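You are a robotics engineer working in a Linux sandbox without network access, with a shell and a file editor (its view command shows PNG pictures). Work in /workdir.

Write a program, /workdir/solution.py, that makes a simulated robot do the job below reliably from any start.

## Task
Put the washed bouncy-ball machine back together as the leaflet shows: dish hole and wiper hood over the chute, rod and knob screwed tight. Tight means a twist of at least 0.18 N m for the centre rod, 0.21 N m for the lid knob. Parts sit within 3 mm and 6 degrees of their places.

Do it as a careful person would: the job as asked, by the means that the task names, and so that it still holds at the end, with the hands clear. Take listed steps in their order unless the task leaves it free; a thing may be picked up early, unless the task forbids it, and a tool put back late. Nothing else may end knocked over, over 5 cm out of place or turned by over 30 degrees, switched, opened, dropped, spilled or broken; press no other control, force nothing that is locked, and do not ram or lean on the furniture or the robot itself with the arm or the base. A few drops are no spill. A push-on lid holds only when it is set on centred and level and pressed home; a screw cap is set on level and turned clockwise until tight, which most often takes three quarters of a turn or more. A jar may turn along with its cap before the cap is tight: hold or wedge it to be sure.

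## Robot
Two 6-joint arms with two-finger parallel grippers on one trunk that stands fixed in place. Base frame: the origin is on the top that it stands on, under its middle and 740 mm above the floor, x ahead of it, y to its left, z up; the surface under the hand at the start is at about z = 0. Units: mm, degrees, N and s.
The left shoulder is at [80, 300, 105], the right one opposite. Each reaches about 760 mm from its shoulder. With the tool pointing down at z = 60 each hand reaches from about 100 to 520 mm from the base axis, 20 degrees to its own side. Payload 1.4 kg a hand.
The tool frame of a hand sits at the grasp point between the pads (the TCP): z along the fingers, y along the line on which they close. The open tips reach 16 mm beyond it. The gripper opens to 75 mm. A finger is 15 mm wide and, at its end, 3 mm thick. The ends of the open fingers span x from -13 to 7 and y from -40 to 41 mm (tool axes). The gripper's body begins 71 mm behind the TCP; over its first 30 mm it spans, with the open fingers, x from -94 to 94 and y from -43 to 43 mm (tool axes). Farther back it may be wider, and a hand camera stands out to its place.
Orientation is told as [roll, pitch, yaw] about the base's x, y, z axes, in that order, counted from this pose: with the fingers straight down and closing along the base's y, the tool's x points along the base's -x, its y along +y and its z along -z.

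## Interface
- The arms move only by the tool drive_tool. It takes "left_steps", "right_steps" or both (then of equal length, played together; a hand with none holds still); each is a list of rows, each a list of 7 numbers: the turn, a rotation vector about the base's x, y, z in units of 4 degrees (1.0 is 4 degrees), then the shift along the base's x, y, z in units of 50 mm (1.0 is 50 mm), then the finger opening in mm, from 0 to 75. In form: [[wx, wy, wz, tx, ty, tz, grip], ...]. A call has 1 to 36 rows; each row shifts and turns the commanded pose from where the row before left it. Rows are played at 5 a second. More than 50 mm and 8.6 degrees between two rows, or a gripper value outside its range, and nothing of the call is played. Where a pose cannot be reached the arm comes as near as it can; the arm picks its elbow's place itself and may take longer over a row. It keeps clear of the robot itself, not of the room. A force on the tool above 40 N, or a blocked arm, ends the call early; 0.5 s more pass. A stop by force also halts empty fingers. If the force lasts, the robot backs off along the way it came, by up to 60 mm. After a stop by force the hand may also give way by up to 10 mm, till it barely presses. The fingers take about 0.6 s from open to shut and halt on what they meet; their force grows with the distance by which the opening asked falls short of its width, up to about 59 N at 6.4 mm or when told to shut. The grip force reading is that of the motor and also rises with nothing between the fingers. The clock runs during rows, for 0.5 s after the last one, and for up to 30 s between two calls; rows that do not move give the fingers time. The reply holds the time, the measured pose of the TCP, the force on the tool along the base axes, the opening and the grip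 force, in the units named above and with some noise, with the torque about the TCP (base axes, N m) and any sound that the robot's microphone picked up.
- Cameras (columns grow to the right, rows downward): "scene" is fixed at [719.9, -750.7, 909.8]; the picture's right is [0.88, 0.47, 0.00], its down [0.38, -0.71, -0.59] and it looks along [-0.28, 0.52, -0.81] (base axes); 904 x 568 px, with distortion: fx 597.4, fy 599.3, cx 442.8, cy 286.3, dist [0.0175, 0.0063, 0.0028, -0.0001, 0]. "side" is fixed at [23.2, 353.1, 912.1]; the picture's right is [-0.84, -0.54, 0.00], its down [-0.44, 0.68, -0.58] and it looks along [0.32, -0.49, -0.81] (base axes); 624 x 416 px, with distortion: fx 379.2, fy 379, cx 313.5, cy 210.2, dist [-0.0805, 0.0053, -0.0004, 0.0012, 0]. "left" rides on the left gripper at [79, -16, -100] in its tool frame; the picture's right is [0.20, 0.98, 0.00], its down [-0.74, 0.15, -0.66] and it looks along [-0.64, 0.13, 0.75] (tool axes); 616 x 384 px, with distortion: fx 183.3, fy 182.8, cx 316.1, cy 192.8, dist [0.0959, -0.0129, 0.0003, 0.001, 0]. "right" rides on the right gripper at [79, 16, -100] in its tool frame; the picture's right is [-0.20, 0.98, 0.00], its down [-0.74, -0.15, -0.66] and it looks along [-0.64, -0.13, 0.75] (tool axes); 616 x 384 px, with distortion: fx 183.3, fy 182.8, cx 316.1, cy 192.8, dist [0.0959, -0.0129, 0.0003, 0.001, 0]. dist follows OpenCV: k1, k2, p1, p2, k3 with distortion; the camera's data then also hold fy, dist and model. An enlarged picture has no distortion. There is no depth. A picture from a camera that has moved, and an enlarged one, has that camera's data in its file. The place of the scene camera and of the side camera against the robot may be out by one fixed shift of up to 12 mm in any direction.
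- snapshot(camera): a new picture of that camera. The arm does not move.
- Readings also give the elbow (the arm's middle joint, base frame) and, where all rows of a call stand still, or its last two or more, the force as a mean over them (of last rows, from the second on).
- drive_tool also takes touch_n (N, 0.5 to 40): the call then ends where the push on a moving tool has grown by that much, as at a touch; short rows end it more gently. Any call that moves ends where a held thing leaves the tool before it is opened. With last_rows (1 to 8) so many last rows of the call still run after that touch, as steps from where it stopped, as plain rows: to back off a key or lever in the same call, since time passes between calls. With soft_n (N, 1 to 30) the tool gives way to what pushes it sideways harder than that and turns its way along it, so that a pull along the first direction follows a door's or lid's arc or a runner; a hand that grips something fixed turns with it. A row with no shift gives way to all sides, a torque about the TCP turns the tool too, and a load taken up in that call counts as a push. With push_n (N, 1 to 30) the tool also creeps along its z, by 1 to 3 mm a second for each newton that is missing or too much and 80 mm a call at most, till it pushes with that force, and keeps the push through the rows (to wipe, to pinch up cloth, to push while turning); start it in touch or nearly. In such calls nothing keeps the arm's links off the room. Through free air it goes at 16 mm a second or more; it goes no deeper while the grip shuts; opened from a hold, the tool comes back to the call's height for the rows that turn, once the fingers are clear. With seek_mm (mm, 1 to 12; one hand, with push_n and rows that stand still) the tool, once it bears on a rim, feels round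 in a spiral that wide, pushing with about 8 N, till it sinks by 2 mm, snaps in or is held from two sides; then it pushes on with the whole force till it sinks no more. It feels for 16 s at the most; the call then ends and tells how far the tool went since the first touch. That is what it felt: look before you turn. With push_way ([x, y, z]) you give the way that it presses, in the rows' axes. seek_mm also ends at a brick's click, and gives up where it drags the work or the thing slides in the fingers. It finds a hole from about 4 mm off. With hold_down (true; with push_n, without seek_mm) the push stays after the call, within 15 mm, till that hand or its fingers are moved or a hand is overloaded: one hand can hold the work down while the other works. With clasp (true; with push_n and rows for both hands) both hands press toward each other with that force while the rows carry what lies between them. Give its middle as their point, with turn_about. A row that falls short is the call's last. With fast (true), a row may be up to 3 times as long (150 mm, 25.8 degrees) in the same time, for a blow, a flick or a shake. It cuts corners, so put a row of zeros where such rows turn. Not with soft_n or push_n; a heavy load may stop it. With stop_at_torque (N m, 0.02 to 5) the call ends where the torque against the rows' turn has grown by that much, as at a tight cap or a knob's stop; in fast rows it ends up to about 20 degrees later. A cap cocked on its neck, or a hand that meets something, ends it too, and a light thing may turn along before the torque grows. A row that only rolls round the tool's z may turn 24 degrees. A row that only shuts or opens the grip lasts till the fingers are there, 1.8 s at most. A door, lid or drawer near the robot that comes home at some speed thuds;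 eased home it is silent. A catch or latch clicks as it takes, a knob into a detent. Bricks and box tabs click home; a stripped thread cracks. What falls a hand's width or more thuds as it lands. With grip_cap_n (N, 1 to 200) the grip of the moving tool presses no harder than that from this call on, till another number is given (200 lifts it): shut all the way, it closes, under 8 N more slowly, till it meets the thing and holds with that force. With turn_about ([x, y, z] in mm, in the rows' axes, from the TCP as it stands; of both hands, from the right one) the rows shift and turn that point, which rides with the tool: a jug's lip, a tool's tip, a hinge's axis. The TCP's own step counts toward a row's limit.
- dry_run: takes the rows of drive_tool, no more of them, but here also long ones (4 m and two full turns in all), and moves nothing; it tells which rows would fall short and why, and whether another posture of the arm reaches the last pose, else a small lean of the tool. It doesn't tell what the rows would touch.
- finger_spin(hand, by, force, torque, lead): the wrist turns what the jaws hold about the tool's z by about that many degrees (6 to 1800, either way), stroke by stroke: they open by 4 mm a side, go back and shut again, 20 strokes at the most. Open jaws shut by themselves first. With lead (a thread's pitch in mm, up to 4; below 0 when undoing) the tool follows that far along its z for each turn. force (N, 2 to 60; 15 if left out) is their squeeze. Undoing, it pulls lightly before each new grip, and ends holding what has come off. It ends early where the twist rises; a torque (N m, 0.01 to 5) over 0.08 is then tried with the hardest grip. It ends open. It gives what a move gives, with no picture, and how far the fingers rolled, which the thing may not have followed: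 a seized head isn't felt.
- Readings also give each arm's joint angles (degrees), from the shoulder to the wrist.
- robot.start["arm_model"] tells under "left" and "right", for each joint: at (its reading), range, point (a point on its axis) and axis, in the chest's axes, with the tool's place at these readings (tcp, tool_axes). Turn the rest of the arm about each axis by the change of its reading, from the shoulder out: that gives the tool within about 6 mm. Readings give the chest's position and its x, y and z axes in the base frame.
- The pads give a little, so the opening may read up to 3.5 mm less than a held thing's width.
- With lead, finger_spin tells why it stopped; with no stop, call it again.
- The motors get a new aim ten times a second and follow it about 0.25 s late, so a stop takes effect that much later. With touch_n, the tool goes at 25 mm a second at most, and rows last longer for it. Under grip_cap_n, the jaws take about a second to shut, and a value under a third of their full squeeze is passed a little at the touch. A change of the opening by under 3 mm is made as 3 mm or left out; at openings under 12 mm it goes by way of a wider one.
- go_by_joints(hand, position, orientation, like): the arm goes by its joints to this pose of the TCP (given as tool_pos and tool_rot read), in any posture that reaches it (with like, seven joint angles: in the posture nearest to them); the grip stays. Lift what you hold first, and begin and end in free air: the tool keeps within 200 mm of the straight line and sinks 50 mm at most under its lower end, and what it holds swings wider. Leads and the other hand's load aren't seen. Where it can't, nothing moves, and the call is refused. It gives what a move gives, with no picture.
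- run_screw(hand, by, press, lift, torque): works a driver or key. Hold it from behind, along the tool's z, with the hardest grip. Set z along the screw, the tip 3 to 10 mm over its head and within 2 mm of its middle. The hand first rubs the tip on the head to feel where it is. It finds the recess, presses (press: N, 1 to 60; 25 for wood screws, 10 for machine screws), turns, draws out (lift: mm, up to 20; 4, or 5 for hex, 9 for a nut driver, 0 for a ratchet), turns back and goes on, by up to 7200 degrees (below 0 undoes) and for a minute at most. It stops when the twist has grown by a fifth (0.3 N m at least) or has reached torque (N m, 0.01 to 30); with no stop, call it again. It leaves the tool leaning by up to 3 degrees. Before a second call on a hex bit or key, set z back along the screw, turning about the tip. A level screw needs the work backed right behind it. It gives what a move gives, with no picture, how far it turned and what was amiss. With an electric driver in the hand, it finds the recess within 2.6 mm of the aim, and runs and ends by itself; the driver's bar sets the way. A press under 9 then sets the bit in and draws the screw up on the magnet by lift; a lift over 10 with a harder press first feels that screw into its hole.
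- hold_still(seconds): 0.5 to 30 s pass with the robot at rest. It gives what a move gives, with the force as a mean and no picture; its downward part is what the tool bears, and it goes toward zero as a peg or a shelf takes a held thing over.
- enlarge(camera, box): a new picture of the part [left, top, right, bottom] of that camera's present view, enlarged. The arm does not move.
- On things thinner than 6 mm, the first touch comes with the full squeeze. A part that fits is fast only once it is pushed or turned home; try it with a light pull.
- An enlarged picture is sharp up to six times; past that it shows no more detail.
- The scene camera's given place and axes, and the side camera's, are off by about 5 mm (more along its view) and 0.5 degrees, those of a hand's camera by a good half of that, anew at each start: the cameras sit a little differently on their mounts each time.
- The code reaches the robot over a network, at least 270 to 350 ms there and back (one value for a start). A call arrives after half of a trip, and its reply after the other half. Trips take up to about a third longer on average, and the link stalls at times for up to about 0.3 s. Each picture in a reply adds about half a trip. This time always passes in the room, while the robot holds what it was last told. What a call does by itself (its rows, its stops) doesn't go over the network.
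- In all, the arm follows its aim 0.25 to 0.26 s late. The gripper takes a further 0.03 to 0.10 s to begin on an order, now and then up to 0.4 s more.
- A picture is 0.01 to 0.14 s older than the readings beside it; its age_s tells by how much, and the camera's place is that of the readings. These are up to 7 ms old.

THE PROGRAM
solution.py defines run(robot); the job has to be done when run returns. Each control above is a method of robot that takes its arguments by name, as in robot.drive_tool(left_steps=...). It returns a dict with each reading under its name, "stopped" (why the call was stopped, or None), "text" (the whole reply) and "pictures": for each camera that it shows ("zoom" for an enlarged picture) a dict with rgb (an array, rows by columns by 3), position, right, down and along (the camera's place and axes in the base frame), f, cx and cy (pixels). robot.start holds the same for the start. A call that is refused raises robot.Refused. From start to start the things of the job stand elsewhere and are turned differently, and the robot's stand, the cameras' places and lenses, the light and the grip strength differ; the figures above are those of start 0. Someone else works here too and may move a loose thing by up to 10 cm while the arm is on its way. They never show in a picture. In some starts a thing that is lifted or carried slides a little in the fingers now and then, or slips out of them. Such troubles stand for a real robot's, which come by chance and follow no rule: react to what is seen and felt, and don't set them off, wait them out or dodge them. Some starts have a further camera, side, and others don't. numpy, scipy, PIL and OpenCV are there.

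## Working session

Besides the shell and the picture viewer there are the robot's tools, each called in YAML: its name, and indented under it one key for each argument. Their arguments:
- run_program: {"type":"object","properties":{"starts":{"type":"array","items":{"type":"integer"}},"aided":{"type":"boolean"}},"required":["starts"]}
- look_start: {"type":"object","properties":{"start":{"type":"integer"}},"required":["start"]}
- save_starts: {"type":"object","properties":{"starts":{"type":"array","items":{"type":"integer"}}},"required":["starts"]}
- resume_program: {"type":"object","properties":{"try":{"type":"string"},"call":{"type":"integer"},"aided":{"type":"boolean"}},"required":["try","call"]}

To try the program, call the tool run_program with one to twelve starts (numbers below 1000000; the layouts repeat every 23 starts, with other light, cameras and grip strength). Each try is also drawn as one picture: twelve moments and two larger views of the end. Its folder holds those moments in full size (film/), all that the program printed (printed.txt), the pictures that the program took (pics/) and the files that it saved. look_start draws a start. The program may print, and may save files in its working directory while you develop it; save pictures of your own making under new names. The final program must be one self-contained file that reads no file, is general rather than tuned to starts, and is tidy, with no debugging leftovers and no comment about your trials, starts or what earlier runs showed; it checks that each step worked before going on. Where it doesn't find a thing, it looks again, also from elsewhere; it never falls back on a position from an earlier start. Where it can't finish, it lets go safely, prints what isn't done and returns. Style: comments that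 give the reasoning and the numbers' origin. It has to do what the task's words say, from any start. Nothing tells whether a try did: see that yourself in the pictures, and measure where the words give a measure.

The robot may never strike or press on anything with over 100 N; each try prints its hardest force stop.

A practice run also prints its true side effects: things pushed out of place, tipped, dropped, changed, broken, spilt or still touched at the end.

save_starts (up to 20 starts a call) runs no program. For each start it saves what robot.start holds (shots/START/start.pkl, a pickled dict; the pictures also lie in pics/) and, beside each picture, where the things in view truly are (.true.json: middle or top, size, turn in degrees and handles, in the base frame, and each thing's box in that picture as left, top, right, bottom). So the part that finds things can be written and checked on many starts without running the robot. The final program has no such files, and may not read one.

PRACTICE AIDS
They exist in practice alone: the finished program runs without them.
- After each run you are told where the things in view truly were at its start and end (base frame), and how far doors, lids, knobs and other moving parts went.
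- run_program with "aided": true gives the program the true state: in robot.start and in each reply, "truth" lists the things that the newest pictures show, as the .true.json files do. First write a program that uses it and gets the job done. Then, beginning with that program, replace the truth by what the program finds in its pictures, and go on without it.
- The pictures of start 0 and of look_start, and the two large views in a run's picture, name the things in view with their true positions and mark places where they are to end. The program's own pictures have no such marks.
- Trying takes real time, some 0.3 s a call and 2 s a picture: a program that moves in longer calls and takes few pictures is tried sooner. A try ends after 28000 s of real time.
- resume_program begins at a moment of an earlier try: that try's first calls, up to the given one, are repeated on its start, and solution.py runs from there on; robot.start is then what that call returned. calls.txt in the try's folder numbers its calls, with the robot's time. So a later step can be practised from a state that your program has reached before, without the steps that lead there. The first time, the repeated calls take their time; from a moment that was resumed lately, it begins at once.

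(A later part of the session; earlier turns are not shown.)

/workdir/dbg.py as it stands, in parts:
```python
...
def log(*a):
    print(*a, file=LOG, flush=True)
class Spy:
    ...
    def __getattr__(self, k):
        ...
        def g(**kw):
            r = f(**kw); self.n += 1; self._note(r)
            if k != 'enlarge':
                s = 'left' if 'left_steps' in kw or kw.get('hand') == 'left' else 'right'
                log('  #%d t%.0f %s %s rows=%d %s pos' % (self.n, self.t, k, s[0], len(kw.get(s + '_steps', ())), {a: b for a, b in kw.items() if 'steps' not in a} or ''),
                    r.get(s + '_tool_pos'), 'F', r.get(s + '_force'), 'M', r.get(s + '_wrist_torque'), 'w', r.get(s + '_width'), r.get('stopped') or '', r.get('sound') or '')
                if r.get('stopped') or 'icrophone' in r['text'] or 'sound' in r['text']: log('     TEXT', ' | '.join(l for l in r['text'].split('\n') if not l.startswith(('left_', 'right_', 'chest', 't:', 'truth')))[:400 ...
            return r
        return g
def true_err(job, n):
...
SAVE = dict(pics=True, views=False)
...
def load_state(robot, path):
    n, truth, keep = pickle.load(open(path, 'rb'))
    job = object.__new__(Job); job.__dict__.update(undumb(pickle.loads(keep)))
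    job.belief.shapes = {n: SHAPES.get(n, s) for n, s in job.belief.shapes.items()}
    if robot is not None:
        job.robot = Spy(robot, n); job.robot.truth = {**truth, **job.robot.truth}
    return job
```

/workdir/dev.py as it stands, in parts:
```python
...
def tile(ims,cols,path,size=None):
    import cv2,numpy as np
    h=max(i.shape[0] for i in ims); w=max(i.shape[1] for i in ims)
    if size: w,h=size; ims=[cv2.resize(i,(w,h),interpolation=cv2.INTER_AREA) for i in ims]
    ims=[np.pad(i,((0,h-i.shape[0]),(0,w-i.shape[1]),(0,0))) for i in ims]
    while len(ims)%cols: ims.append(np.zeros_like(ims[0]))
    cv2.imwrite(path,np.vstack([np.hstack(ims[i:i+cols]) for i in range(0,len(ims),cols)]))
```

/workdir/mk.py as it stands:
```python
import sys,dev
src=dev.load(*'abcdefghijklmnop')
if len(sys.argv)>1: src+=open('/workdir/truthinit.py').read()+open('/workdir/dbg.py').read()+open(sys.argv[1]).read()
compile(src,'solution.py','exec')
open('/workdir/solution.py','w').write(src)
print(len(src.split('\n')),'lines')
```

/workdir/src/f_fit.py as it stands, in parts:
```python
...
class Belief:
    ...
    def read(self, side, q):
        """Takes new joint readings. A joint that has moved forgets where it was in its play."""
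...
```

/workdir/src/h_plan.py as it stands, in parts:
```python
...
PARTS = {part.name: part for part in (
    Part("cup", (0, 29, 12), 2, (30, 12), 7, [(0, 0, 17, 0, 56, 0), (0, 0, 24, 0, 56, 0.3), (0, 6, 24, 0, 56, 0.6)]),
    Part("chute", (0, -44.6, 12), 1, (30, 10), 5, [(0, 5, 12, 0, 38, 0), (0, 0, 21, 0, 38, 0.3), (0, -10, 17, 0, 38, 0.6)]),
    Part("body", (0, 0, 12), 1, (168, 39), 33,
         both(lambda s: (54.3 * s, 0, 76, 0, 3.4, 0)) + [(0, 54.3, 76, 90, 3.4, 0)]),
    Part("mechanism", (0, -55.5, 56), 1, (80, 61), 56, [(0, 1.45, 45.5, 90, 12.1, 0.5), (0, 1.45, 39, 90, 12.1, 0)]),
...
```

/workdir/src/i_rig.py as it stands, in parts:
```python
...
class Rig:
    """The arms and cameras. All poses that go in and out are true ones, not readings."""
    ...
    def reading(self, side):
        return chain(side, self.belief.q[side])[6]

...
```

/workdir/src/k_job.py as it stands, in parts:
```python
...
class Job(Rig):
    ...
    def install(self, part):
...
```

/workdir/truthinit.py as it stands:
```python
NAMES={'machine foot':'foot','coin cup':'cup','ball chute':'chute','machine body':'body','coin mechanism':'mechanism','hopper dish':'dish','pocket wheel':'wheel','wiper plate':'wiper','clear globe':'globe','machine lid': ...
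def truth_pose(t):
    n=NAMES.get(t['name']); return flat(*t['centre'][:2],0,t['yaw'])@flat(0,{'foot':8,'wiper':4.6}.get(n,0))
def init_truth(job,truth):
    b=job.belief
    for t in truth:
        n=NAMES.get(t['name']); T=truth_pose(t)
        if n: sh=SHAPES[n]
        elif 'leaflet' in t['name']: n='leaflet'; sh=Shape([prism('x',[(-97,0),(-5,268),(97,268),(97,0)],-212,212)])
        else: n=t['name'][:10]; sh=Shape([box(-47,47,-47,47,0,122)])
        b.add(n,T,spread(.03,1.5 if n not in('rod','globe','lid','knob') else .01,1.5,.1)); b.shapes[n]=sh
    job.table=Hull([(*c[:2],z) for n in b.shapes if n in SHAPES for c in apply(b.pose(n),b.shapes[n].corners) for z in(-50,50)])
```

```bash
cd /workdir; cut -c1-230 runs/011_start5/log.txt | head -150
```

```text
 see #1 ['left'] 0.1s left 0.33 
 see #2 ['right'] 0.1s right 0.38 
>> plan #2 cup
   leg right lean -10 low 24 cost 3.8 goal [ 298.65 -119.99   12.  ]
>> park #2 left
  #3 t6 drive_tool l rows=20  pos [143.0, 400.7, 360.7] F [0.4, -0.2, 1.2] M [0.0, -0.02, 0.03] w 75.0  
>> pick #3 cup 
  #4 t15 drive_tool r rows=35  pos [181.4, -171.6, 101.4] F [2.7, 2.3, 1.7] M [-0.02, 0.01, 0.06] w 75.0  
 see #5 ['right'] 0.1s cup 0.97 err[ 0.2 -0.  -0.1] yaw-0.0 tilt0.0/0.0
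  #6 t19 drive_tool r rows=13  pos [191.7, -176.5, 60.6] F [0.2, 0.2, 1.0] M [0.0, 0.05, -0.01] w 75.0  
 see #7 ['right'] 0.0s cup 0.96 err[ 0.2  0.1 -0.1] yaw-0.0 tilt0.0/0.0
  #8 t22 drive_tool r rows=7  pos [191.4, -175.8, 41.7] F [2.1, 1.5, 1.1] M [0.02, 0.01, 0.04] w 75.0  
 see #9 ['right'] 0.1s cup 0.95 err[ 0.2  0.1 -0.1] yaw0.0 tilt0.0/0.0
  #10 t24 drive_tool r rows=3  pos [191.6, -177.0, 41.4] F [1.5, 1.5, 0.4] M [0.0, 0.05, -0.02] w 54.9  
  #11 t26 drive_tool r rows=10  pos [192.5, -177.4, 92.7] F [1.0, -0.5, -0.8] M [0.04, -0.01, -0.01] w 54.9  
 see #12 ['right'] 0.1s cup 0.61 err[0.2 0.1 0.3] yaw1.4 tilt1.7/0.0
>> insert #12 cup 
  #13 t36 drive_tool r rows=36  pos [249.0, -138.6, 152.6] F [-2.0, -0.5, -1.8] M [0.03, 0.0, -0.03] w 54.9  
  #14 t44 drive_tool r rows=36  pos [181.6, -165.9, 102.4] F [-0.7, -0.3, -0.4] M [0.0, -0.04, 0.08] w 54.9  
  #15 t52 drive_tool r rows=36  pos [300.9, -135.2, 79.4] F [-0.4, -0.9, 0.2] M [-0.03, -0.01, -0.02] w 54.9  
  #16 t52 drive_tool r rows=1  pos [300.8, -135.2, 79.4] F [-0.5, -1.2, 0.4] M [-0.05, -0.03, 0.03] w 54.9  
 see #17 ['right'] 0.1s cup 0.96 err[ 0.5 -0.2 -0.1] yaw0.1 tilt1.3/2.0; foot 0.72 err[-0.   0.2  0.3] yaw-0.3 tilt0.0/0.0
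  #18 t56 drive_tool r rows=9  pos [301.5, -130.2, 59.8] F [-0.5, -0.6, 0.9] M [0.02, -0.03, 0.01] w 54.9  
 see #19 ['right'] 0.1s cup 0.89 err[0.5 0.3 0.4] yaw-0.5 tilt0.9/1.0; foot 0.74 err[-0.1  0.1  0.3] yaw-0.3 tilt0.0/0.0
  #20 t59 drive_tool r rows=9  pos [299.0, -131.9, 58.7] F [1.0, -1.1, 0.3] M [0.0, 0.01, 0.01] w 54.9  
 see #21 ['right'] 0.1s cup 0.98 err[ 0.9  0.2 -0. ] yaw-0.5 tilt0.1/1.0; foot 0.75 err[-0.1  0.2  0.3] yaw-0.3 tilt0.0/0.0
  #22 t62 drive_tool r rows=9  pos [299.3, -131.4, 46.7] F [0.1, -0.4, 5.5] M [-0.12, 0.11, -0.03] w 54.9  
 see #23 ['right'] 0.1s cup 0.97 err[0.3 0.8 0.3] yaw-0.3 tilt0.4/0.0; foot 0.76 err[-0.1  0.1  0.3] yaw-0.4 tilt0.0/0.0
<< insert [ 0.14 -0.35  0.06  0.07  0.73  0.41]
   TRUE seat miss [ 0.6 -0.   0.1] yaw 0.0 tilt 0.0 (#23)
>> release #23 cup 
  #24 t64 drive_tool r rows=4  pos [299.3, -131.2, 46.9] F [-1.5, -0.9, 1.6] M [-0.06, 0.05, 0.0] w 54.9  
  #25 t66 drive_tool r rows=3  pos [299.9, -130.7, 45.8] F [-0.6, -1.8, 0.7] M [0.02, 0.02, 0.03] w 62.9  
  #26 t68 drive_tool r rows=8  pos [299.6, -130.9, 71.8] F [1.1, 1.0, -0.9] M [0.02, 0.02, -0.02] w 62.9  
 see #27 ['right'] 0.1s foot 0.78 err[-0.1  0.1  0.3] yaw-0.4 tilt0.0/0.0; cup 0.97 err[0.6 1.2 1. ] yaw-0.3 tilt0.8/0.0
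   TRUE seat miss [ 0.6 -0.   0.1] yaw 0.0 tilt 0.0 (#27)
== state cup at call 27
>> plan #27 chute
   leg left lean 40 low 12 cost 1.2 goal [297.58 -46.24  12.  ]
>> park #27 right
  #28 t76 drive_tool r rows=28  pos [144.2, -401.9, 362.2] F [0.3, -0.4, -1.0] M [-0.05, 0.03, -0.03] w 62.9  
>> pick #28 chute 
  #29 t82 drive_tool l rows=28  pos [437.1, 145.3, 90.5] F [1.9, -0.5, 0.9] M [0.0, 0.05, -0.01] w 56.0  
 see #30 ['left'] 0.1s chute 0.81 err[-0.   0.  -0.5] yaw-0.8 tilt0.0/0.0
  #31 t86 drive_tool l rows=10  pos [436.0, 142.4, 59.9] F [-0.5, 0.0, 1.2] M [0.0, 0.04, 0.02] w 56.0  
 see #32 ['left'] 0.0s chute 0.86 err[-0.   0.  -0.5] yaw-0.8 tilt0.0/0.0
  #33 t89 drive_tool l rows=9  pos [435.6, 144.6, 58.0] F [0.1, -0.1, 2.4] M [0.03, 0.02, -0.01] w 56.0  
 see #34 ['left'] 0.1s chute 0.87 err[ 0.   0.1 -0.5] yaw-0.9 tilt0.0/0.0
  #35 t92 drive_tool l rows=9  pos [435.9, 144.9, 30.0] F [-0.1, 0.5, 0.0] M [-0.04, 0.05, 0.05] w 56.0  
 see #36 ['left'] 0.1s chute 0.79 err[-0.   0.1 -0.5] yaw-0.8 tilt0.0/0.0
  #37 t94 drive_tool l rows=3  pos [435.9, 145.1, 30.0] F [-0.5, 0.0, 1.4] M [0.08, 0.06, 0.06] w 37.4  
  #38 t97 drive_tool l rows=10  pos [431.5, 147.2, 72.9] F [0.2, -0.4, -3.3] M [-0.01, 0.0, -0.01] w 37.4  
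 see #39 ['left'] 0.0s chute 0.78 err[0.  0.6 1. ] yaw-0.9 tilt1.7/2.0
>> insert #39 chute 
  #40 t103 drive_tool l rows=25  pos [299.8, -44.3, 76.0] F [-0.1, 0.2, -0.2] M [0.01, 0.03, 0.01] w 37.4  
 see #41 ['left'] 0.1s chute 0.82 err[ 0.3 -0.1  0.7] yaw0.3 tilt2.2/2.0; foot 0.61 err[0.1 0.4 0.3] yaw-0.3 tilt0.1/0.0; cup 0.81 
  #42 t106 drive_tool l rows=10  pos [297.8, -49.0, 56.9] F [-0.3, 0.4, 1.0] M [0.07, 0.01, -0.04] w 37.4  
 see #43 ['left'] 0.1s chute 0.78 err[0.9 0.8 0.7] yaw0.5 tilt0.4/0.0; foot 0.59 err[-0.   0.6  0.3] yaw-0.2 tilt0.1/0.0; cup 0.75 
  #44 t110 drive_tool l rows=9  pos [300.1, -48.4, 55.3] F [0.2, 0.5, 0.1] M [0.06, 0.0, 0.03] w 37.4  
 see #45 ['left'] 0.1s chute 0.78 err[-0.   0.3  0.1] yaw0.7 tilt0.3/0.0; foot 0.59 err[-0.   0.7  0.3] yaw-0.1 tilt0.1/0.0; cup 0.83 
  #46 t113 drive_tool l rows=9  pos [299.9, -48.4, 54.5] F [0.8, -0.3, 0.0] M [0.04, -0.04, -0.01] w 37.4  
 see #47 ['left'] 0.2s chute 0.78 err[-0.   0.1  0.4] yaw0.7 tilt0.5/1.0; foot 0.63 err[-0.1  0.7  0.3] yaw-0.0 tilt0.1/0.0; cup 0.85 
  #48 t116 drive_tool l rows=9  pos [299.5, -47.9, 53.9] F [-4.3, 3.0, -0.9] M [0.02, -0.11, 0.02] w 37.4  
 see #49 ['left'] 0.1s chute 0.78 err[0.1 0.3 0.9] yaw-0.3 tilt0.1/0.0; foot 0.62 err[-0.1  0.8  0.3] yaw0.1 tilt0.1/0.0; cup 0.88 
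  #50 t120 drive_tool l rows=9  pos [298.4, -47.3, 45.1] F [0.7, 0.7, 5.5] M [0.34, 0.12, 0.0] w 37.4  
 see #51 ['left'] 0.2s chute 0.77 err[-0.7 -0.6 -0. ] yaw-0.0 tilt0.6/0.0; foot 0.63 err[-0.6  0.6  0.3] yaw0.2 tilt0.1/0.0; cup 0.75 
<< insert [-0.51  0.11 -0.26 -0.49  0.16  0.58]
   TRUE seat miss [ 0.3 -1.4  0.5] yaw 0.0 tilt 0.0 (#51)
>> release #51 chute 
  #52 t122 drive_tool l rows=4  pos [297.2, -48.0, 45.7] F [0.7, 0.4, -1.3] M [-0.04, -0.02, -0.06] w 37.4  
  #53 t123 drive_tool l rows=3  pos [297.2, -48.3, 45.8] F [-0.4, 1.2, -0.9] M [0.02, -0.01, 0.01] w 45.4  
  #54 t126 drive_tool l rows=9  pos [297.8, -50.7, 73.1] F [1.0, 0.8, -1.6] M [-0.05, -0.05, -0.03] w 45.4  
 see #55 ['left'] 0.1s foot 0.63 err[-0.6  0.5  0.3] yaw0.2 tilt0.1/0.0; cup 0.75 err[-0.9  0.9 -0.3] yaw-0.9 tilt1.6/0.0; chute 0.86 
   TRUE seat miss [ 0.3 -1.4  0.5] yaw 0.0 tilt 0.0 (#55)
== state chute at call 55
>> plan #55 body
   leg left lean 60 low 76 cost 1.8 goal [297.72 -90.53  11.98]
>> park #55 right
>> pick #55 body 
  #56 t134 drive_tool l rows=27  pos [562.9, -86.5, 161.4] F [-1.7, 1.4, -0.6] M [0.02, 0.02, -0.02] w 21.4  
 see #57 ['left'] 0.1s body 0.83 err[-0.2 -0.3  0. ] yaw0.4 tilt0.0/0.0
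  #58 t137 drive_tool l rows=10  pos [560.1, -91.8, 127.0] F [0.5, -0.5, 1.3] M [0.02, 0.0, 0.0] w 21.4  
 see #59 ['left'] 0.0s body 0.86 err[-0.3 -0.4  0. ] yaw0.4 tilt0.0/0.0
  #60 t141 drive_tool l rows=10  pos [560.1, -91.7, 96.9] F [0.2, 0.3, 1.0] M [0.04, 0.02, -0.02] w 21.4  
 see #61 ['left'] 0.1s body 0.88 err[-0.1 -0.3  0. ] yaw0.4 tilt0.0/0.0
  #62 t143 drive_tool l rows=4  pos [560.4, -90.8, 94.3] F [0.0, 0.1, 1.0] M [0.04, 0.02, -0.03] w 21.4  
 see #63 ['left'] 0.1s body 0.88 err[-0.1 -0.4  0. ] yaw0.4 tilt0.0/0.0
  #64 t145 drive_tool l rows=3  pos [560.7, -90.4, 94.3] F [-1.5, 1.8, 0.2] M [-0.01, -0.09, 0.01] w 3.2  
  #65 t148 drive_tool l rows=10  pos [549.6, -82.2, 108.3] F [0.2, -0.1, -3.5] M [-0.09, 0.06, 0.0] w 3.2  
 see #66 ['left'] 0.1s body 0.86 err[ 0.3 -0.4  1.6] yaw-0.1 tilt6.6/7.0
>> insert #66 body 
  #67 t157 drive_tool l rows=36  pos [261.2, -90.0, 296.2] F [-2.7, 3.5, -8.6] M [-0.05, 0.19, 0.08] w 3.2  
  #68 t159 drive_tool l rows=4  pos [251.4, -84.3, 278.6] F [0.5, -1.9, -2.3] M [0.03, 0.19, -0.02] w 3.2  
 see #69 ['left'] 0.1s body 0.87 err[ 2.2 -0.1  1.8] yaw-0.2 tilt2.0/2.0; foot None err[-0.2  0.5  0.3] yaw-0.0 tilt0.2/0.0; cup None ; chute None 
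  #70 t166 drive_tool l rows=29  pos [241.5, -81.9, 149.0] F [0.8, 0.1, -2.5] M [0.09, 0.18, -0.03] w 3.2  
 see #71 ['left'] 0.2s body 0.86 err[ 1.4 -0.9  0.1] yaw-0.0 tilt0.8/1.0; foot 0.79 err[0.3 0.4 0.3] yaw-0.1 tilt0.1/0.0; cup 0.87 ; chute 0.97 
  #72 t169 drive_tool l rows=10  pos [244.4, -87.1, 148.1] F [-0.6, -0.7, -2.4] M [0.09, 0.17, 0.02] w 3.2  
 see #73 ['left'] 0.1s body 0.85 err[ 1.2  0.7 -0.1] yaw-0.2 tilt0.2/0.0; foot 0.73 err[0.6 0.5 0.3] yaw-0.1 tilt0.1/0.0; cup 0.87 ; chute 0.96 
  #74 t173 drive_tool l rows=9  pos [246.3, -86.0, 146.4] F [0.2, -0.7, -3.0] M [0.1, 0.17, 0.01] w 3.2  
 see #75 ['left'] 0.2s body 0.86 err[ 2.5  1.8 -0. ] yaw0.0 tilt0.2/0.0; foot 0.64 err[0.5 0.5 0.3] yaw0.1 tilt0.2/0.0; cup 0.92 ; chute 0.89 
  #76 t176 drive_tool l rows=9  pos [245.7, -87.2, 147.1] F [-0.1, 0.3, -2.6] M [0.09, 0.17, -0.01] w 3.2  
 see #77 ['left'] 0.2s body 0.88 err[1.4 0.8 0.1] yaw0.2 tilt0.2/0.0; foot 0.80 err[0.5 0.5 0.3] yaw0.1 tilt0.2/0.0; cup 0.96 ; chute 0.95 
  #78 t181 drive_tool l rows=18  pos [244.3, -87.3, 108.0] F [0.3, 0.2, -0.2] M [0.42, 0.26, 0.0] w 3.2  
 see #79 ['left'] 0.2s body 0.88 err[1.9 0.8 0.1] yaw0.2 tilt0.4/0.0; foot 0.79 err[0.7 1.1 0.3] yaw0.1 tilt0.0/0.0; cup 0.73 ; chute 0.88 
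<< insert [-0.06 -0.43  0.13  0.38 -0.25  0.09]
   TRUE seat miss [ 1.1 -0.   0. ] yaw 0.0 tilt 0.0 (#79)
>> release #79 body 
  #80 t183 drive_tool l rows=4  pos [244.2, -87.4, 108.3] F [0.0, -0.8, -2.8] M [0.05, 0.2, -0.02] w 3.2  
  #81 t185 drive_tool l rows=3  pos [249.4, -96.0, 123.9] F [-0.2, -0.3, -1.0] M [0.07, 0.1, 0.06] w 13.3  
  #82 t189 drive_tool l rows=14  pos [257.5, -106.5, 193.0] F [-0.4, 0.3, -0.7] M [-0.02, -0.03, 0.03] w 13.2  
 see #83 ['left'] 0.3s foot 0.80 err[1.  1.  0.3] yaw0.1 tilt0.1/0.0; cup None err[1.6 1.7 0.1] yaw-0.5 tilt0.8/0.0; chute None ; body 0.37 
   TRUE seat miss [ 1.1 -0.   0. ] yaw 0.0 tilt 0.0 (#83)
== state body at call 83
>> plan #83 mechanism
   leg right lean 30 low 45.5 cost 2.2 goal [298.06 -34.56  55.96]
>> park #83 left
  #84 t198 drive_tool l rows=36  pos [217.5, 401.2, 395.4] F [-2.2, 2.1, -5.2] M [0.08, -0.02, -0.09] w 13.2  
  #85 t200 drive_tool l rows=7  pos [146.0, 398.7, 364.5] F [-0.6, 0.5, -1.2] M [0.03, -0.04, -0.08] w 13.2  
>> pick #85 mechanism 
  #86 t207 drive_tool r rows=29  pos [450.0, -116.0, 118.0] F [-2.3, -1.0, 0.5] M [0.0, 0.03, -0.04] w 29.9  
 see #87 ['right'] 0.1s mechanism 0.70 err[ 1.2  0.3 -0. ] yaw-0.4 tilt0.0/0.0
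  #88 t210 drive_tool r rows=12  pos [451.4, -109.1, 80.0] F [0.9, -1.0, 0.6] M [-0.03, -0.01, -0.02] w 29.9  
 see #89 ['right'] 0.0s mechanism 0.74 err[ 1.3  0.3 -0. ] yaw-0.3 tilt0.0/0.0
  #90 t214 drive_tool r rows=9  pos [449.0, -109.5, 78.1] F [-2.5, -0.2, 0.2] M [-0.05, 0.02, 0.02] w 29.9  
 see #91 ['right'] 0.1s mechanism 0.75 err[ 1.2  0.3 -0. ] yaw-0.3 tilt0.0/0.0
  #92 t216 drive_tool r rows=7  pos [448.4, -109.9, 61.7] F [0.2, 0.9, 0.3] M [-0.03, -0.01, 0.03] w 29.9  
 see #93 ['right'] 0.1s mechanism 0.73 err[ 1.2  0.2 -0. ] yaw-0.3 tilt0.0/0.0
  #94 t218 drive_tool r rows=3  pos [447.9, -109.4, 60.1] F [0.0, 0.1, 2.5] M [-0.03, 0.09, 0.03] w 11.6  
  #95 t221 drive_tool r rows=10  pos [443.7, -112.0, 99.9] F [0.6, 0.0, -2.3] M [0.01, -0.01, 0.02] w 11.6  
 see #96 ['right'] 0.1s mechanism 0.66 err[0.9 0.9 0.3] yaw-0.3 tilt2.2/3.0
>> insert #96 mechanism 
  #97 t230 drive_tool r rows=36  pos [298.8, -39.0, 204.0] F [0.0, -2.2, -2.8] M [0.04, -0.02, 0.03] w 11.6  
  #98 t231 drive_tool r rows=1  pos [298.9, -39.0, 204.0] F [0.2, -1.4, -2.3] M [0.01, 0.03, 0.04] w 11.6  
 see #99 ['right'] 0.2s mechanism 0.72 err[-0.6  1.2  1.2] yaw0.7 tilt0.9/0.0; foot 0.63 err[0.8 0.5 0.3] yaw0.1 tilt0.1/0.0; cup 0.90 ; chute 0.76 ; body 0.30 
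  #100 t235 drive_tool r rows=10  pos [299.4, -39.8, 179.2] F [1.7, 1.1, -1.0] M [-0.05, 0.02, 0.04] w 11.6  
 see #101 ['right'] 0.3s mechanism 0.72 err[-0.   0.2  1.3] yaw0.5 tilt0.6/1.0; foot 0.62 err[0.8 0.3 0.3] yaw-0.0 tilt0.0/0.0; cup 0.86 ; chute 0.71 ; body 0.29 
  #102 t238 drive_tool r rows=9  pos [300.7, -40.1, 179.7] F [0.0, 1.8, -0.9] M [-0.03, 0.02, 0.0] w 11.6  
 see #103 ['right'] 0.2s mechanism 0.72 err[-0.1  0.5  1. ] yaw0.2 tilt0.3/0.0; foot 0.62 err[0.8 0.3 0.3] yaw-0.0 tilt0.0/0.0; cup 0.86 ; chute 0.72 ; body 0.29 
  #104 t242 drive_tool r rows=9  pos [300.3, -41.6, 180.0] F [0.8, 1.7, -0.1] M [0.01, 0.03, 0.0] w 11.6  
 see #105 ['right'] 0.2s mechanism 0.72 err[-0.2  0.8  1.2] yaw0.0 tilt0.2/0.0; foot 0.62 err[0.8 0.3 0.3] yaw-0.1 tilt0.0/0.0; cup 0.85 ; chute 0.75 ; body 0.29 
  #106 t248 drive_tool r rows=26  pos [298.9, -40.7, 119.6] F [-0.8, 2.0, 1.8] M [-0.1, 0.08, 0.05] w 11.6  
 see #107 ['right'] 0.3s mechanism 0.55 err[-0.3  0.5  1.5] yaw0.7 tilt0.8/1.0; foot 0.57 err[ 1.4 -0.1  0.3] yaw0.2 tilt0.1/0.0; cup None ; chute 0.82 ; body 0.34 
<< insert [ 0.56 -0.47  0.5  -1.57  1.02  1.47]
   TRUE seat miss [ 0.2 -0.2  0. ] yaw 0.0 tilt 1.0 (#107)
>> release #107 mechanism 
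  #108 t251 drive_tool r rows=4  pos [298.9, -40.9, 119.9] F [-0.2, 2.5, -1.8] M [-0.08, -0.04, 0.02] w 11.6  
  #109 t252 drive_tool r rows=3  pos [301.6, -41.3, 122.7] F [0.1, 0.9, 0.0] M [-0.04, -0.04, -0.01] w 19.6  
  #110 t255 drive_tool r rows=12  pos [305.8, -40.6, 173.5] F [-0.6, -0.7, -0.5] M [0.01, -0.04, -0.05] w 19.6  
 see #111 ['right'] 0.4s foot 0.70 err[ 1.6 -0.3  0.3] yaw0.1 tilt0.1/0.0; cup 0.85 err[ 2.4 -0.   0.1] yaw-0.0 tilt0.7/0.0; chute 0.77 ; body 0.30 ; mechanism 0.45 
   TRUE seat miss [ 0.2 -1.2  0. ] yaw 0.0 tilt 0.0 (#111)
```

View /workdir/runs/011_start5/film.png

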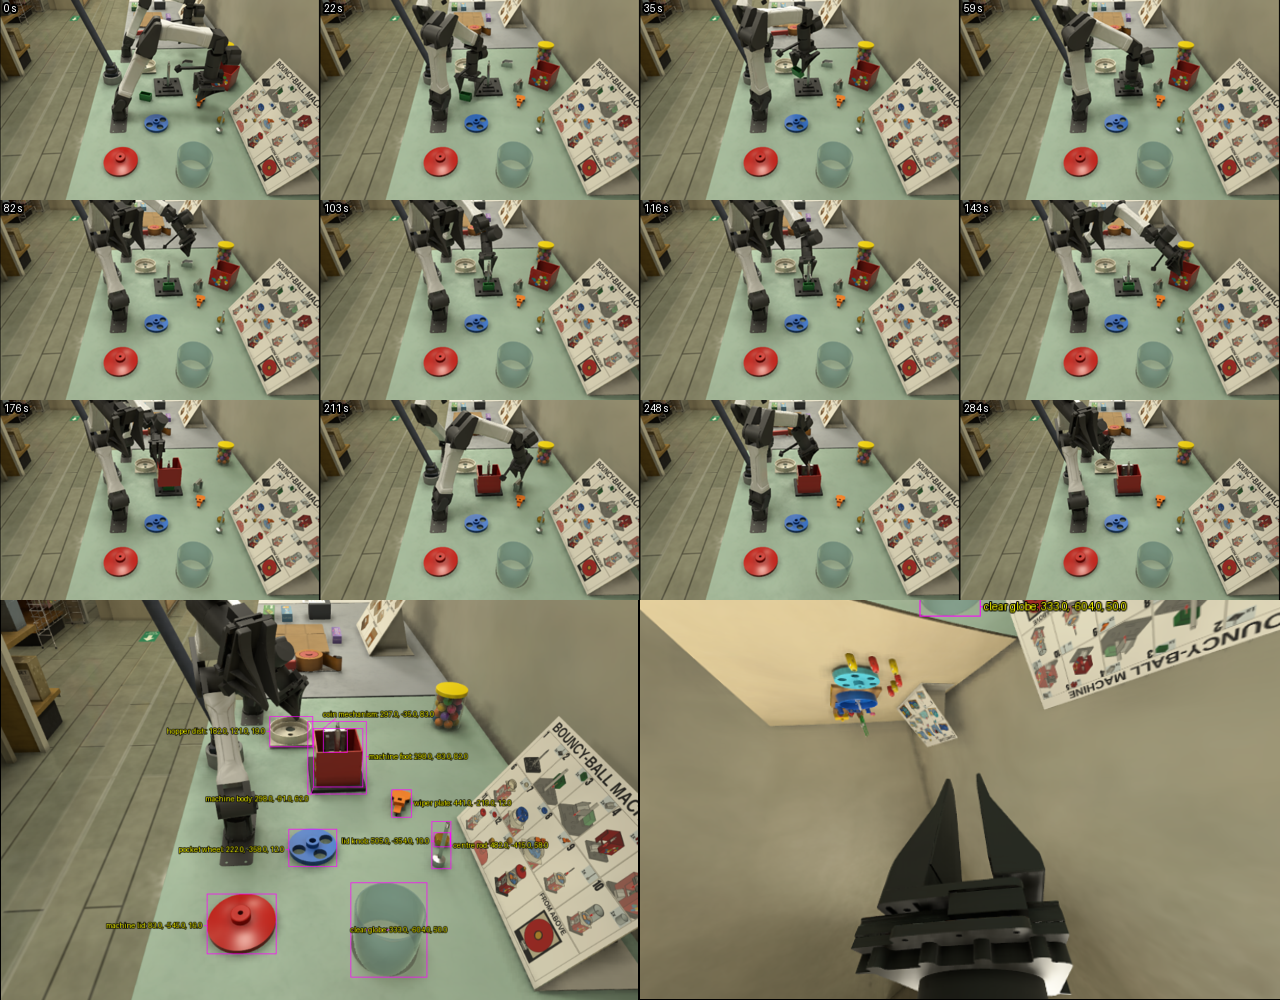

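```bash
cd /workdir; cut -c1-200 runs/011_start5/log.txt | sed -n 151,175p; echo; cut -c1-200 runs/011_start11/log.txt | head -75
```

```text
== state mechanism at call 111
>> plan #111 dish
   leg left lean 40 low 13 cost 2.1 goal [299.79 -91.28 105.01]
>> park #111 right
  #112 t264 drive_tool r rows=29  pos [143.9, -402.7, 361.8] F [1.0, 0.0, -1.4] M [-0.08, -0.03, -0.09] w 19.6  
>> pick #112 dish 
  #113 t270 drive_tool l rows=25  pos [196.4, 176.6, 92.7] F [0.7, 0.2, 1.1] M [0.02, 0.07, -0.06] w 27.2  
 see #114 ['left'] 0.1s dish 0.79 err[-0.1  0.  -0. ] yaw0.3 tilt0.0/0.0
  #115 t273 drive_tool l rows=10  pos [198.3, 176.3, 65.4] F [-0.8, -0.1, 1.1] M [0.02, 0.02, -0.02] w 27.2  
 see #116 ['left'] 0.1s dish 0.75 err[ 0.1  0.1 -0. ] yaw0.2 tilt0.0/0.0
  #117 t275 drive_tool l rows=10  pos [197.1, 176.2, 46.5] F [-0.2, -0.1, 1.2] M [0.05, 0.02, 0.01] w 27.2  
 see #118 ['left'] 0.1s dish 0.76 err[-0.   0.1 -0. ] yaw0.3 tilt0.0/0.0
  #119 t277 drive_tool l rows=7  pos [197.1, 176.2, 46.5] F [-1.0, -0.2, 1.3] M [0.04, 0.06, 0.04] w 27.2  
 see #120 ['left'] 0.0s dish 0.76 err[-0.   0.2 -0. ] yaw0.3 tilt0.0/0.0
  #121 t279 drive_tool l rows=4  pos [197.1, 176.2, 46.4] F [-0.5, -0.4, 0.2] M [0.03, -0.01, -0.01] w 27.2  
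 see #122 ['left'] 0.1s dish 0.76 err[-0.1  0.2 -0. ] yaw0.3 tilt0.0/0.0
  #123 t282 drive_tool l rows=4  pos [197.0, 176.3, 46.4] F [-0.9, -0.7, 0.0] M [-0.01, 0.02, 0.0] w 27.2  
 see #124 ['left'] 0.1s dish 0.76 err[-0.1  0.2 -0. ] yaw0.3 tilt0.0/0.0
  #125 t284 drive_tool l rows=3  pos [197.5, 176.3, 45.6] F [0.8, -0.2, 0.6] M [0.04, 0.08, 0.0] w 2.5  
Traceback (most recent call last):
  File "solution.py", line 1476, in run
    job.install(part)
    ~~~~~~~~~~~^^^^^^
  File "solution.py", line 1347, in install
    self.pick(part, leg)

 see #1 ['left'] 0.1s left 0.30 
 see #2 ['right'] 0.1s right 0.31 
>> plan #2 cup
   leg right lean -10 low 24 cost 1.0 goal [ 299.35 -144.23   12.  ]
>> park #2 left
  #3 t6 drive_tool l rows=20  pos [141.8, 401.3, 360.1] F [0.7, -0.7, 0.7] M [0.02, 0.01, 0.06] w 75.1  
>> pick #3 cup 
  #4 t14 drive_tool r rows=32  pos [141.3, -111.5, 99.4] F [1.2, 1.2, 0.4] M [-0.02, 0.02, 0.02] w 75.1  
 see #5 ['right'] 0.1s cup 0.78 err[-0.2 -0.2 -0.1] yaw-0.2 tilt0.0/0.0
  #6 t18 drive_tool r rows=13  pos [131.5, -106.9, 69.2] F [0.9, 1.4, 0.8] M [-0.04, -0.03, -0.01] w 75.1  
 see #7 ['right'] 0.1s cup 0.86 err[-0.2 -0.2 -0.1] yaw-0.2 tilt0.0/0.0
  #8 t21 drive_tool r rows=9  pos [132.0, -108.1, 67.6] F [-0.1, 0.4, 0.3] M [0.01, 0.02, -0.01] w 75.1  
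 see #9 ['right'] 0.1s cup 0.95 err[-0.2 -0.2 -0.1] yaw-0.2 tilt0.0/0.0
  #10 t24 drive_tool r rows=8  pos [131.4, -108.2, 47.8] F [0.1, 0.4, 0.2] M [0.0, 0.05, -0.03] w 75.1  
 see #11 ['right'] 0.1s cup 0.95 err[-0.1 -0.1 -0.1] yaw-0.2 tilt0.0/0.0
  #12 t26 drive_tool r rows=3  pos [131.5, -108.3, 47.8] F [-0.2, 0.6, 0.0] M [-0.05, -0.01, -0.01] w 54.8  
  #13 t29 drive_tool r rows=10  pos [131.4, -109.3, 98.4] F [-0.7, 0.8, -1.3] M [0.0, -0.03, -0.01] w 54.8  
 see #14 ['right'] 0.1s cup 0.89 err[-0.6 -0.7  0.6] yaw0.2 tilt0.2/0.0
>> insert #14 cup 
  #15 t38 drive_tool r rows=36  pos [242.7, -126.6, 140.9] F [-0.4, -0.5, -1.3] M [0.01, -0.06, -0.08] w 54.8  
  #16 t42 drive_tool r rows=15  pos [290.6, -137.6, 87.8] F [0.1, -0.3, 0.0] M [0.02, 0.04, -0.03] w 54.8  
 see #17 ['right'] 0.2s cup 0.98 err[ 4.2 -8.   0.9] yaw-0.4 tilt0.8/2.0; foot 0.33 err[0.  0.  0.3] yaw0.0 tilt0.0/0.0
  #18 t46 drive_tool r rows=10  pos [292.6, -137.2, 64.9] F [-0.3, -0.9, 1.5] M [-0.01, 0.02, -0.02] w 54.8  
 see #19 ['right'] 0.2s cup 0.68 err[ 4.9 -8.4  2.1] yaw-0.2 tilt0.4/1.0; foot 0.35 err[0.  0.  0.3] yaw0.0 tilt0.0/0.0
  #20 t49 drive_tool r rows=10  pos [292.7, -136.5, 62.5] F [0.4, 1.0, 11.1] M [0.08, 0.4, -0.05] w 54.8  
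 see #21 ['right'] 0.2s cup 0.69 err[ 5.2 -7.8  0.3] yaw0.0 tilt0.2/2.0; foot 0.36 err[0.  0.  0.3] yaw0.0 tilt0.0/0.0
<< insert [-0.18  0.11  1.03  0.77  0.37  9.44]
   TRUE seat miss [-1.3  9.2  9.1] yaw 1.0 tilt 2.0 (#21)
>> release #21 cup 
  #22 t52 drive_tool r rows=5  pos [292.4, -137.0, 63.5] F [-0.6, -1.1, 0.8] M [0.03, 0.03, 0.03] w 54.8  
  #23 t53 drive_tool r rows=3  pos [292.4, -136.8, 62.7] F [-0.2, -0.6, 0.6] M [-0.04, 0.0, 0.0] w 62.9  
  #24 t56 drive_tool r rows=9  pos [292.1, -137.2, 89.1] F [-0.1, -0.5, -0.6] M [0.02, 0.02, 0.03] w 62.9  
 see #25 ['right'] 0.2s foot 0.64 err[ 1.1 -1.9  0.3] yaw1.2 tilt0.0/0.0; cup 0.56 err[-2.1  6.1  2.3] yaw0.1 tilt3.3/23.0
   TRUE seat miss [0.4 2.2 4.1] yaw 1.0 tilt 23.0 (#25)
== state cup at call 25
>> plan #25 chute
   leg right lean 30 low 17 cost 2.9 goal [ 326.38 -214.99   11.98]
>> park #25 left
>> pick #25 chute 
  #26 t63 drive_tool r rows=24  pos [341.6, 53.4, 110.3] F [-0.8, -0.6, -0.6] M [-0.01, 0.03, -0.03] w 55.9  
 see #27 ['right'] 0.1s chute 0.87 err[ 0.1  1.1 -0.5] yaw0.6 tilt0.0/0.0
  #28 t66 drive_tool r rows=12  pos [337.0, 55.8, 65.3] F [0.0, 0.7, 0.4] M [-0.03, 0.01, -0.03] w 55.9  
 see #29 ['right'] 0.1s chute 0.87 err[-0.   1.2 -0.5] yaw0.3 tilt0.0/0.0
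  #30 t70 drive_tool r rows=8  pos [337.2, 56.7, 40.6] F [-0.8, -0.2, 1.4] M [-0.01, 0.02, -0.03] w 55.9  
 see #31 ['right'] 0.1s chute 0.90 err[-0.   1.3 -0.5] yaw0.3 tilt0.0/0.0
  #32 t72 drive_tool r rows=3  pos [336.9, 56.3, 39.2] F [0.2, 1.4, 1.1] M [-0.09, 0.06, -0.01] w 37.4  
  #33 t75 drive_tool r rows=10  pos [335.0, 54.0, 82.0] F [-0.6, -0.4, -1.9] M [0.03, 0.02, -0.01] w 37.4  
 see #34 ['right'] 0.0s chute 0.91 err[-0.2  1.1  0.1] yaw0.3 tilt1.5/1.0
>> insert #34 chute 
  #35 t85 drive_tool r rows=36  pos [412.6, -110.5, 164.5] F [4.0, 1.0, 0.8] M [-0.05, 0.01, -0.05] w 37.4  
  #36 t93 drive_tool r rows=36  pos [362.3, -247.6, 93.2] F [5.9, -1.4, -0.1] M [-0.07, 0.05, 0.01] w 37.4  
  #37 t95 drive_tool r rows=6  pos [330.8, -227.6, 83.4] F [1.1, -0.4, -1.0] M [-0.05, 0.03, -0.03] w 37.4  
 see #38 ['right'] 0.5s chute 0.89 err[ 1.8 -2.8  0.3] yaw1.3 tilt1.7/2.0; foot 0.75 err[ 1.4 -2.3  0.3] yaw1.3 tilt0.2/0.0; cup 0.31 
  #39 t99 drive_tool r rows=10  pos [326.7, -225.8, 63.4] F [-0.1, 0.4, 0.0] M [-0.02, 0.01, -0.02] w 37.4  
 see #40 ['right'] 0.2s chute 0.88 err[ 1.4 -1.8  0.6] yaw1.2 tilt1.1/1.0; foot 0.72 err[ 1.5 -2.   0.3] yaw1.4 tilt0.2/0.0; cup 0.53 
  #41 t102 drive_tool r rows=8  pos [329.5, -225.7, 59.1] F [-0.2, -0.8, -0.4] M [0.02, 0.03, 0.0] w 37.4  
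 see #42 ['right'] 0.1s chute 0.88 err[ 2.1 -1.8  0.1] yaw1.4 tilt0.4/0.0; foot 0.71 err[ 1.4 -2.   0.3] yaw1.4 tilt0.2/0.0; cup 0.46 
  #43 t105 drive_tool r rows=9  pos [328.8, -226.2, 59.1] F [-0.6, 0.2, -1.1] M [-0.01, 0.04, -0.04] w 37.4  
 see #44 ['right'] 0.1s chute 0.90 err[ 2.2 -2.  -0. ] yaw0.5 tilt0.4/0.0; foot 0.72 err[ 1.4 -2.1  0.4] yaw1.4 tilt0.2/0.0; cup 0.53 
  #45 t109 drive_tool r rows=9  pos [331.3, -226.5, 58.4] F [0.3, 0.3, 0.3] M [0.01, 0.03, 0.02] w 37.4  
 see #46 ['right'] 0.2s chute 0.90 err[ 2.3 -2.   0.4] yaw0.6 tilt0.4/0.0; foot 0.71 err[ 1.4 -2.2  0.3] yaw1.4 tilt0.2/0.0; cup 0.50 
  #47 t112 drive_tool r rows=9  pos [331.0, -226.4, 53.5] F [2.5, -2.3, 7.6] M [0.18, 0.21, 0.04] w 37.4  
 see #48 ['right'] 0.3s chute 0.86 err[ 1.6 -1.8  0.3] yaw0.7 tilt1.9/2.0; foot 0.70 err[ 1.5 -1.9  0.3] yaw1.5 tilt0.2/0.0; cup 0.37 
<< insert [ 1.61  0.52 -0.79 -0.32  1.44  5.94]
   TRUE seat miss [0.9 1.1 5.5] yaw 0.0 tilt 2.0 (#48)
>> release #48 chute 
  #49 t115 drive_tool r rows=5  pos [330.2, -226.6, 54.3] F [0.1, -1.2, 0.5] M [0.08, 0.04, -0.03] w 37.4  
  #50 t116 drive_tool r rows=3  pos [330.0, -226.5, 53.8] F [-0.8, 0.3, -0.1] M [0.01, 0.02, 0.03] w 45.1  
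  #51 t119 drive_tool r rows=8  pos [329.9, -226.6, 82.7] F [-4.0, -0.6, -1.3] M [-0.02, -0.12, 0.07] w 45.1  
 see #52 ['right'] 0.3s foot 0.78 err[ 1.4 -1.7  0.3] yaw1.4 tilt0.2/0.0; cup 0.32 err[-3.3  6.3  0.7] yaw1.9 tilt6.0/23.0; chute 0.85 
   TRUE seat miss [-0.   1.5  3.5] yaw 0.0 tilt 7.0 (#52)
== state chute at call 52
>> plan #52 body
   leg left lean 40 low 76 cost 1.2 goal [120. -90.   0.]
>> park #52 right
```

```bash
cd /workdir; python3 - <<'EOF'
import cv2,dev
ims=[cv2.imread(f'runs/011_start5/o/{n:04d}_0.jpg') for n in (1,2,120)]+[cv2.imread(f'runs/011_start11/o/{n:04d}_0.jpg') for n in (17,19,25)]
dev.tile(ims,2,'view/a.png')
EOF
```

```text
(no output)
```

View /workdir/view/a.png

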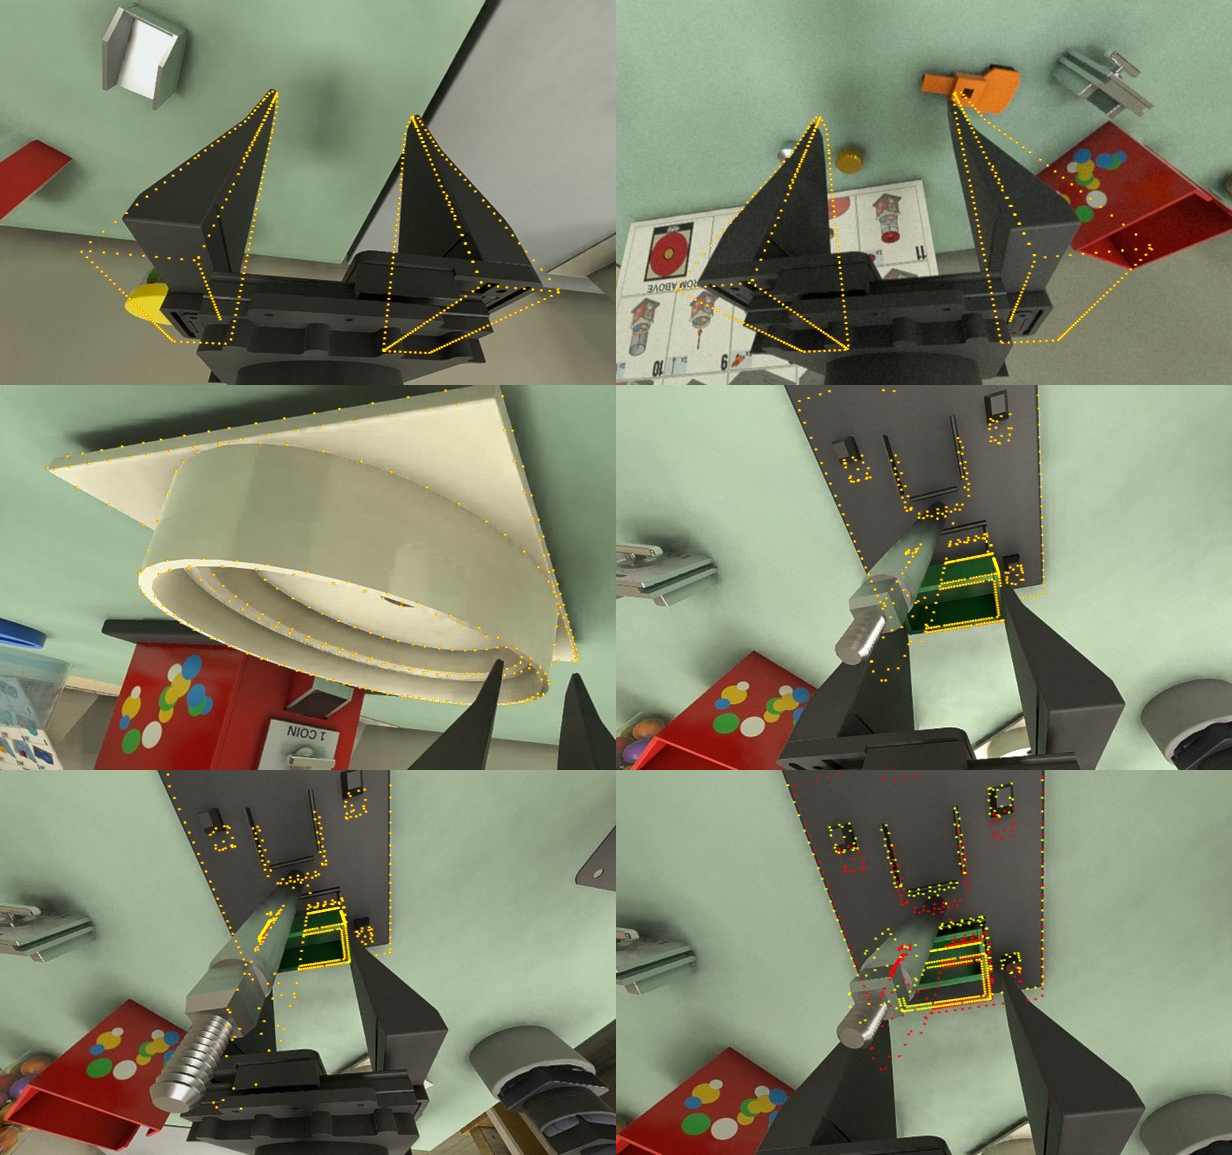

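```bash
cd /workdir; python3 - <<'EOF'
s=open('dbg.py').read()
s=s.replace("""                if r.get('stopped') or 'icrophone' in r['text'] or 'sound' in r['text']: log('     TEXT', ' | '.join(l for l in r['text'].split('\\n') if not l.startswith(('left_', 'right_', 'chest', 't:', 'truth')))[:400])
""","""                extra = [l for l in r['text'].split('\\n') if l.strip() and not l.startswith(('left_', 'right_', 'chest', 't:', 'truth'))]
                if extra: log('     TEXT', ' | '.join(extra)[:400])
""")
s+='''
LAGS = []
_note_lag = Rig.note_lag
def note_lag(self, side, *a, **k):
    held = self.load if self.load and self.belief.parent[self.load] == side else None
    LAGS.append((self.robot.n, side, self.aim[side], self.reading(side), held, held and self.belief.value[held], self.reply[side + '_force'], self.reply[side + '_wrist_torque']))
    pickle.dump(LAGS, open('lags.pkl', 'wb'))
    return _note_lag(self, side, *a, **k)
Rig.note_lag = note_lag
'''
open('dbg.py','w').write(s)
EOF
cat > prog_r.py <<'EOF'

def run(robot):
    job = load_state(robot, '/workdir/runs/011_start5/state_mechanism.pkl')
    SAVE['views'] = True
    try:
        job.install(PARTS['dish'])
    except Exception:
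        log(traceback.format_exc()); print('ERR', traceback.format_exc()[-100:])
    log(job.reply['text'])
    log(job.robot.dry_run(left_steps=[[0,0,0,0,0,-0.3,27]])['text'])
EOF
python3 mk.py prog_r.py
```

```text
1485 lines
```

resume_program:
  try: "runs/011_start5"
  call: 111
  aided: true

```text
start 5: the program ran to its end; ended at 284 s after 15 calls; force stops 0; side effects: bm hopper is still touched; picture: runs/012_start5/film.png
truly, at the start (base frame, mm): machine foot middle [298.0, -83.0, 82.0], turned -179.0 degrees; coin cup middle [180.0, -179.0, 18.0], turned -22.0 degrees; ball chute middle [437.0, 145.0, 17.0], turned -107.0 degrees; machine body middle [601.0, -53.0, 50.0], turned -131.0 degrees; coin mechanism middle [449.0, -106.0, 27.0], turned -130.0 degrees; hopper dish middle [182.0, 123.0, 19.0], turned 180.0 degrees; pocket wheel middle [222.0, -358.0, 12.0], turned -154.0 degrees; wiper plate middle [441.0, -219.0, 12.0], turned 159.0 degrees; clear globe middle [333.0, -604.0, 50.0], turned -156.0 degrees; machine lid middle [83.0, -545.0, 16.0], turned 23.0 degrees; centre rod middle [482.0, -415.0, 58.0], turned -52.0 degrees; lid knob middle [505.0, -354.0, 10.0], turned 169.0 degrees; sealed jar of bouncy balls middle [670.0, 180.0, 61.0], turned -90.0 degrees; ball machine leaflet middle [657.0, -487.0, 133.0], turned -91.0 degrees; red tape gun middle [229.0, 654.0, 29.0], turned 10.0 degrees
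truly, at the end (base frame, mm): machine foot middle [298.0, -83.0, 82.0], turned -179.0 degrees; coin cup middle [298.0, -120.0, 30.0], turned -179.0 degrees; ball chute middle [297.0, -45.0, 29.0], turned -179.0 degrees; machine body middle [298.0, -91.0, 62.0], turned -179.0 degrees; coin mechanism middle [297.0, -35.0, 83.0], turned -179.0 degrees; hopper dish middle [181.0, 121.0, 19.0], turned -180.0 degrees; pocket wheel middle [222.0, -358.0, 12.0], turned -154.0 degrees; wiper plate middle [441.0, -219.0, 12.0], turned 159.0 degrees; clear globe middle [333.0, -604.0, 50.0], turned -156.0 degrees; machine lid middle [83.0, -545.0, 16.0], turned 23.0 degrees; centre rod middle [482.0, -415.0, 58.0], turned -52.0 degrees; lid knob middle [505.0, -354.0, 10.0], turned 169.0 degrees
ERR py", line 1288, in pick
    raise Trouble("missed the " + name)
<run_path>.Trouble: missed the dish
```

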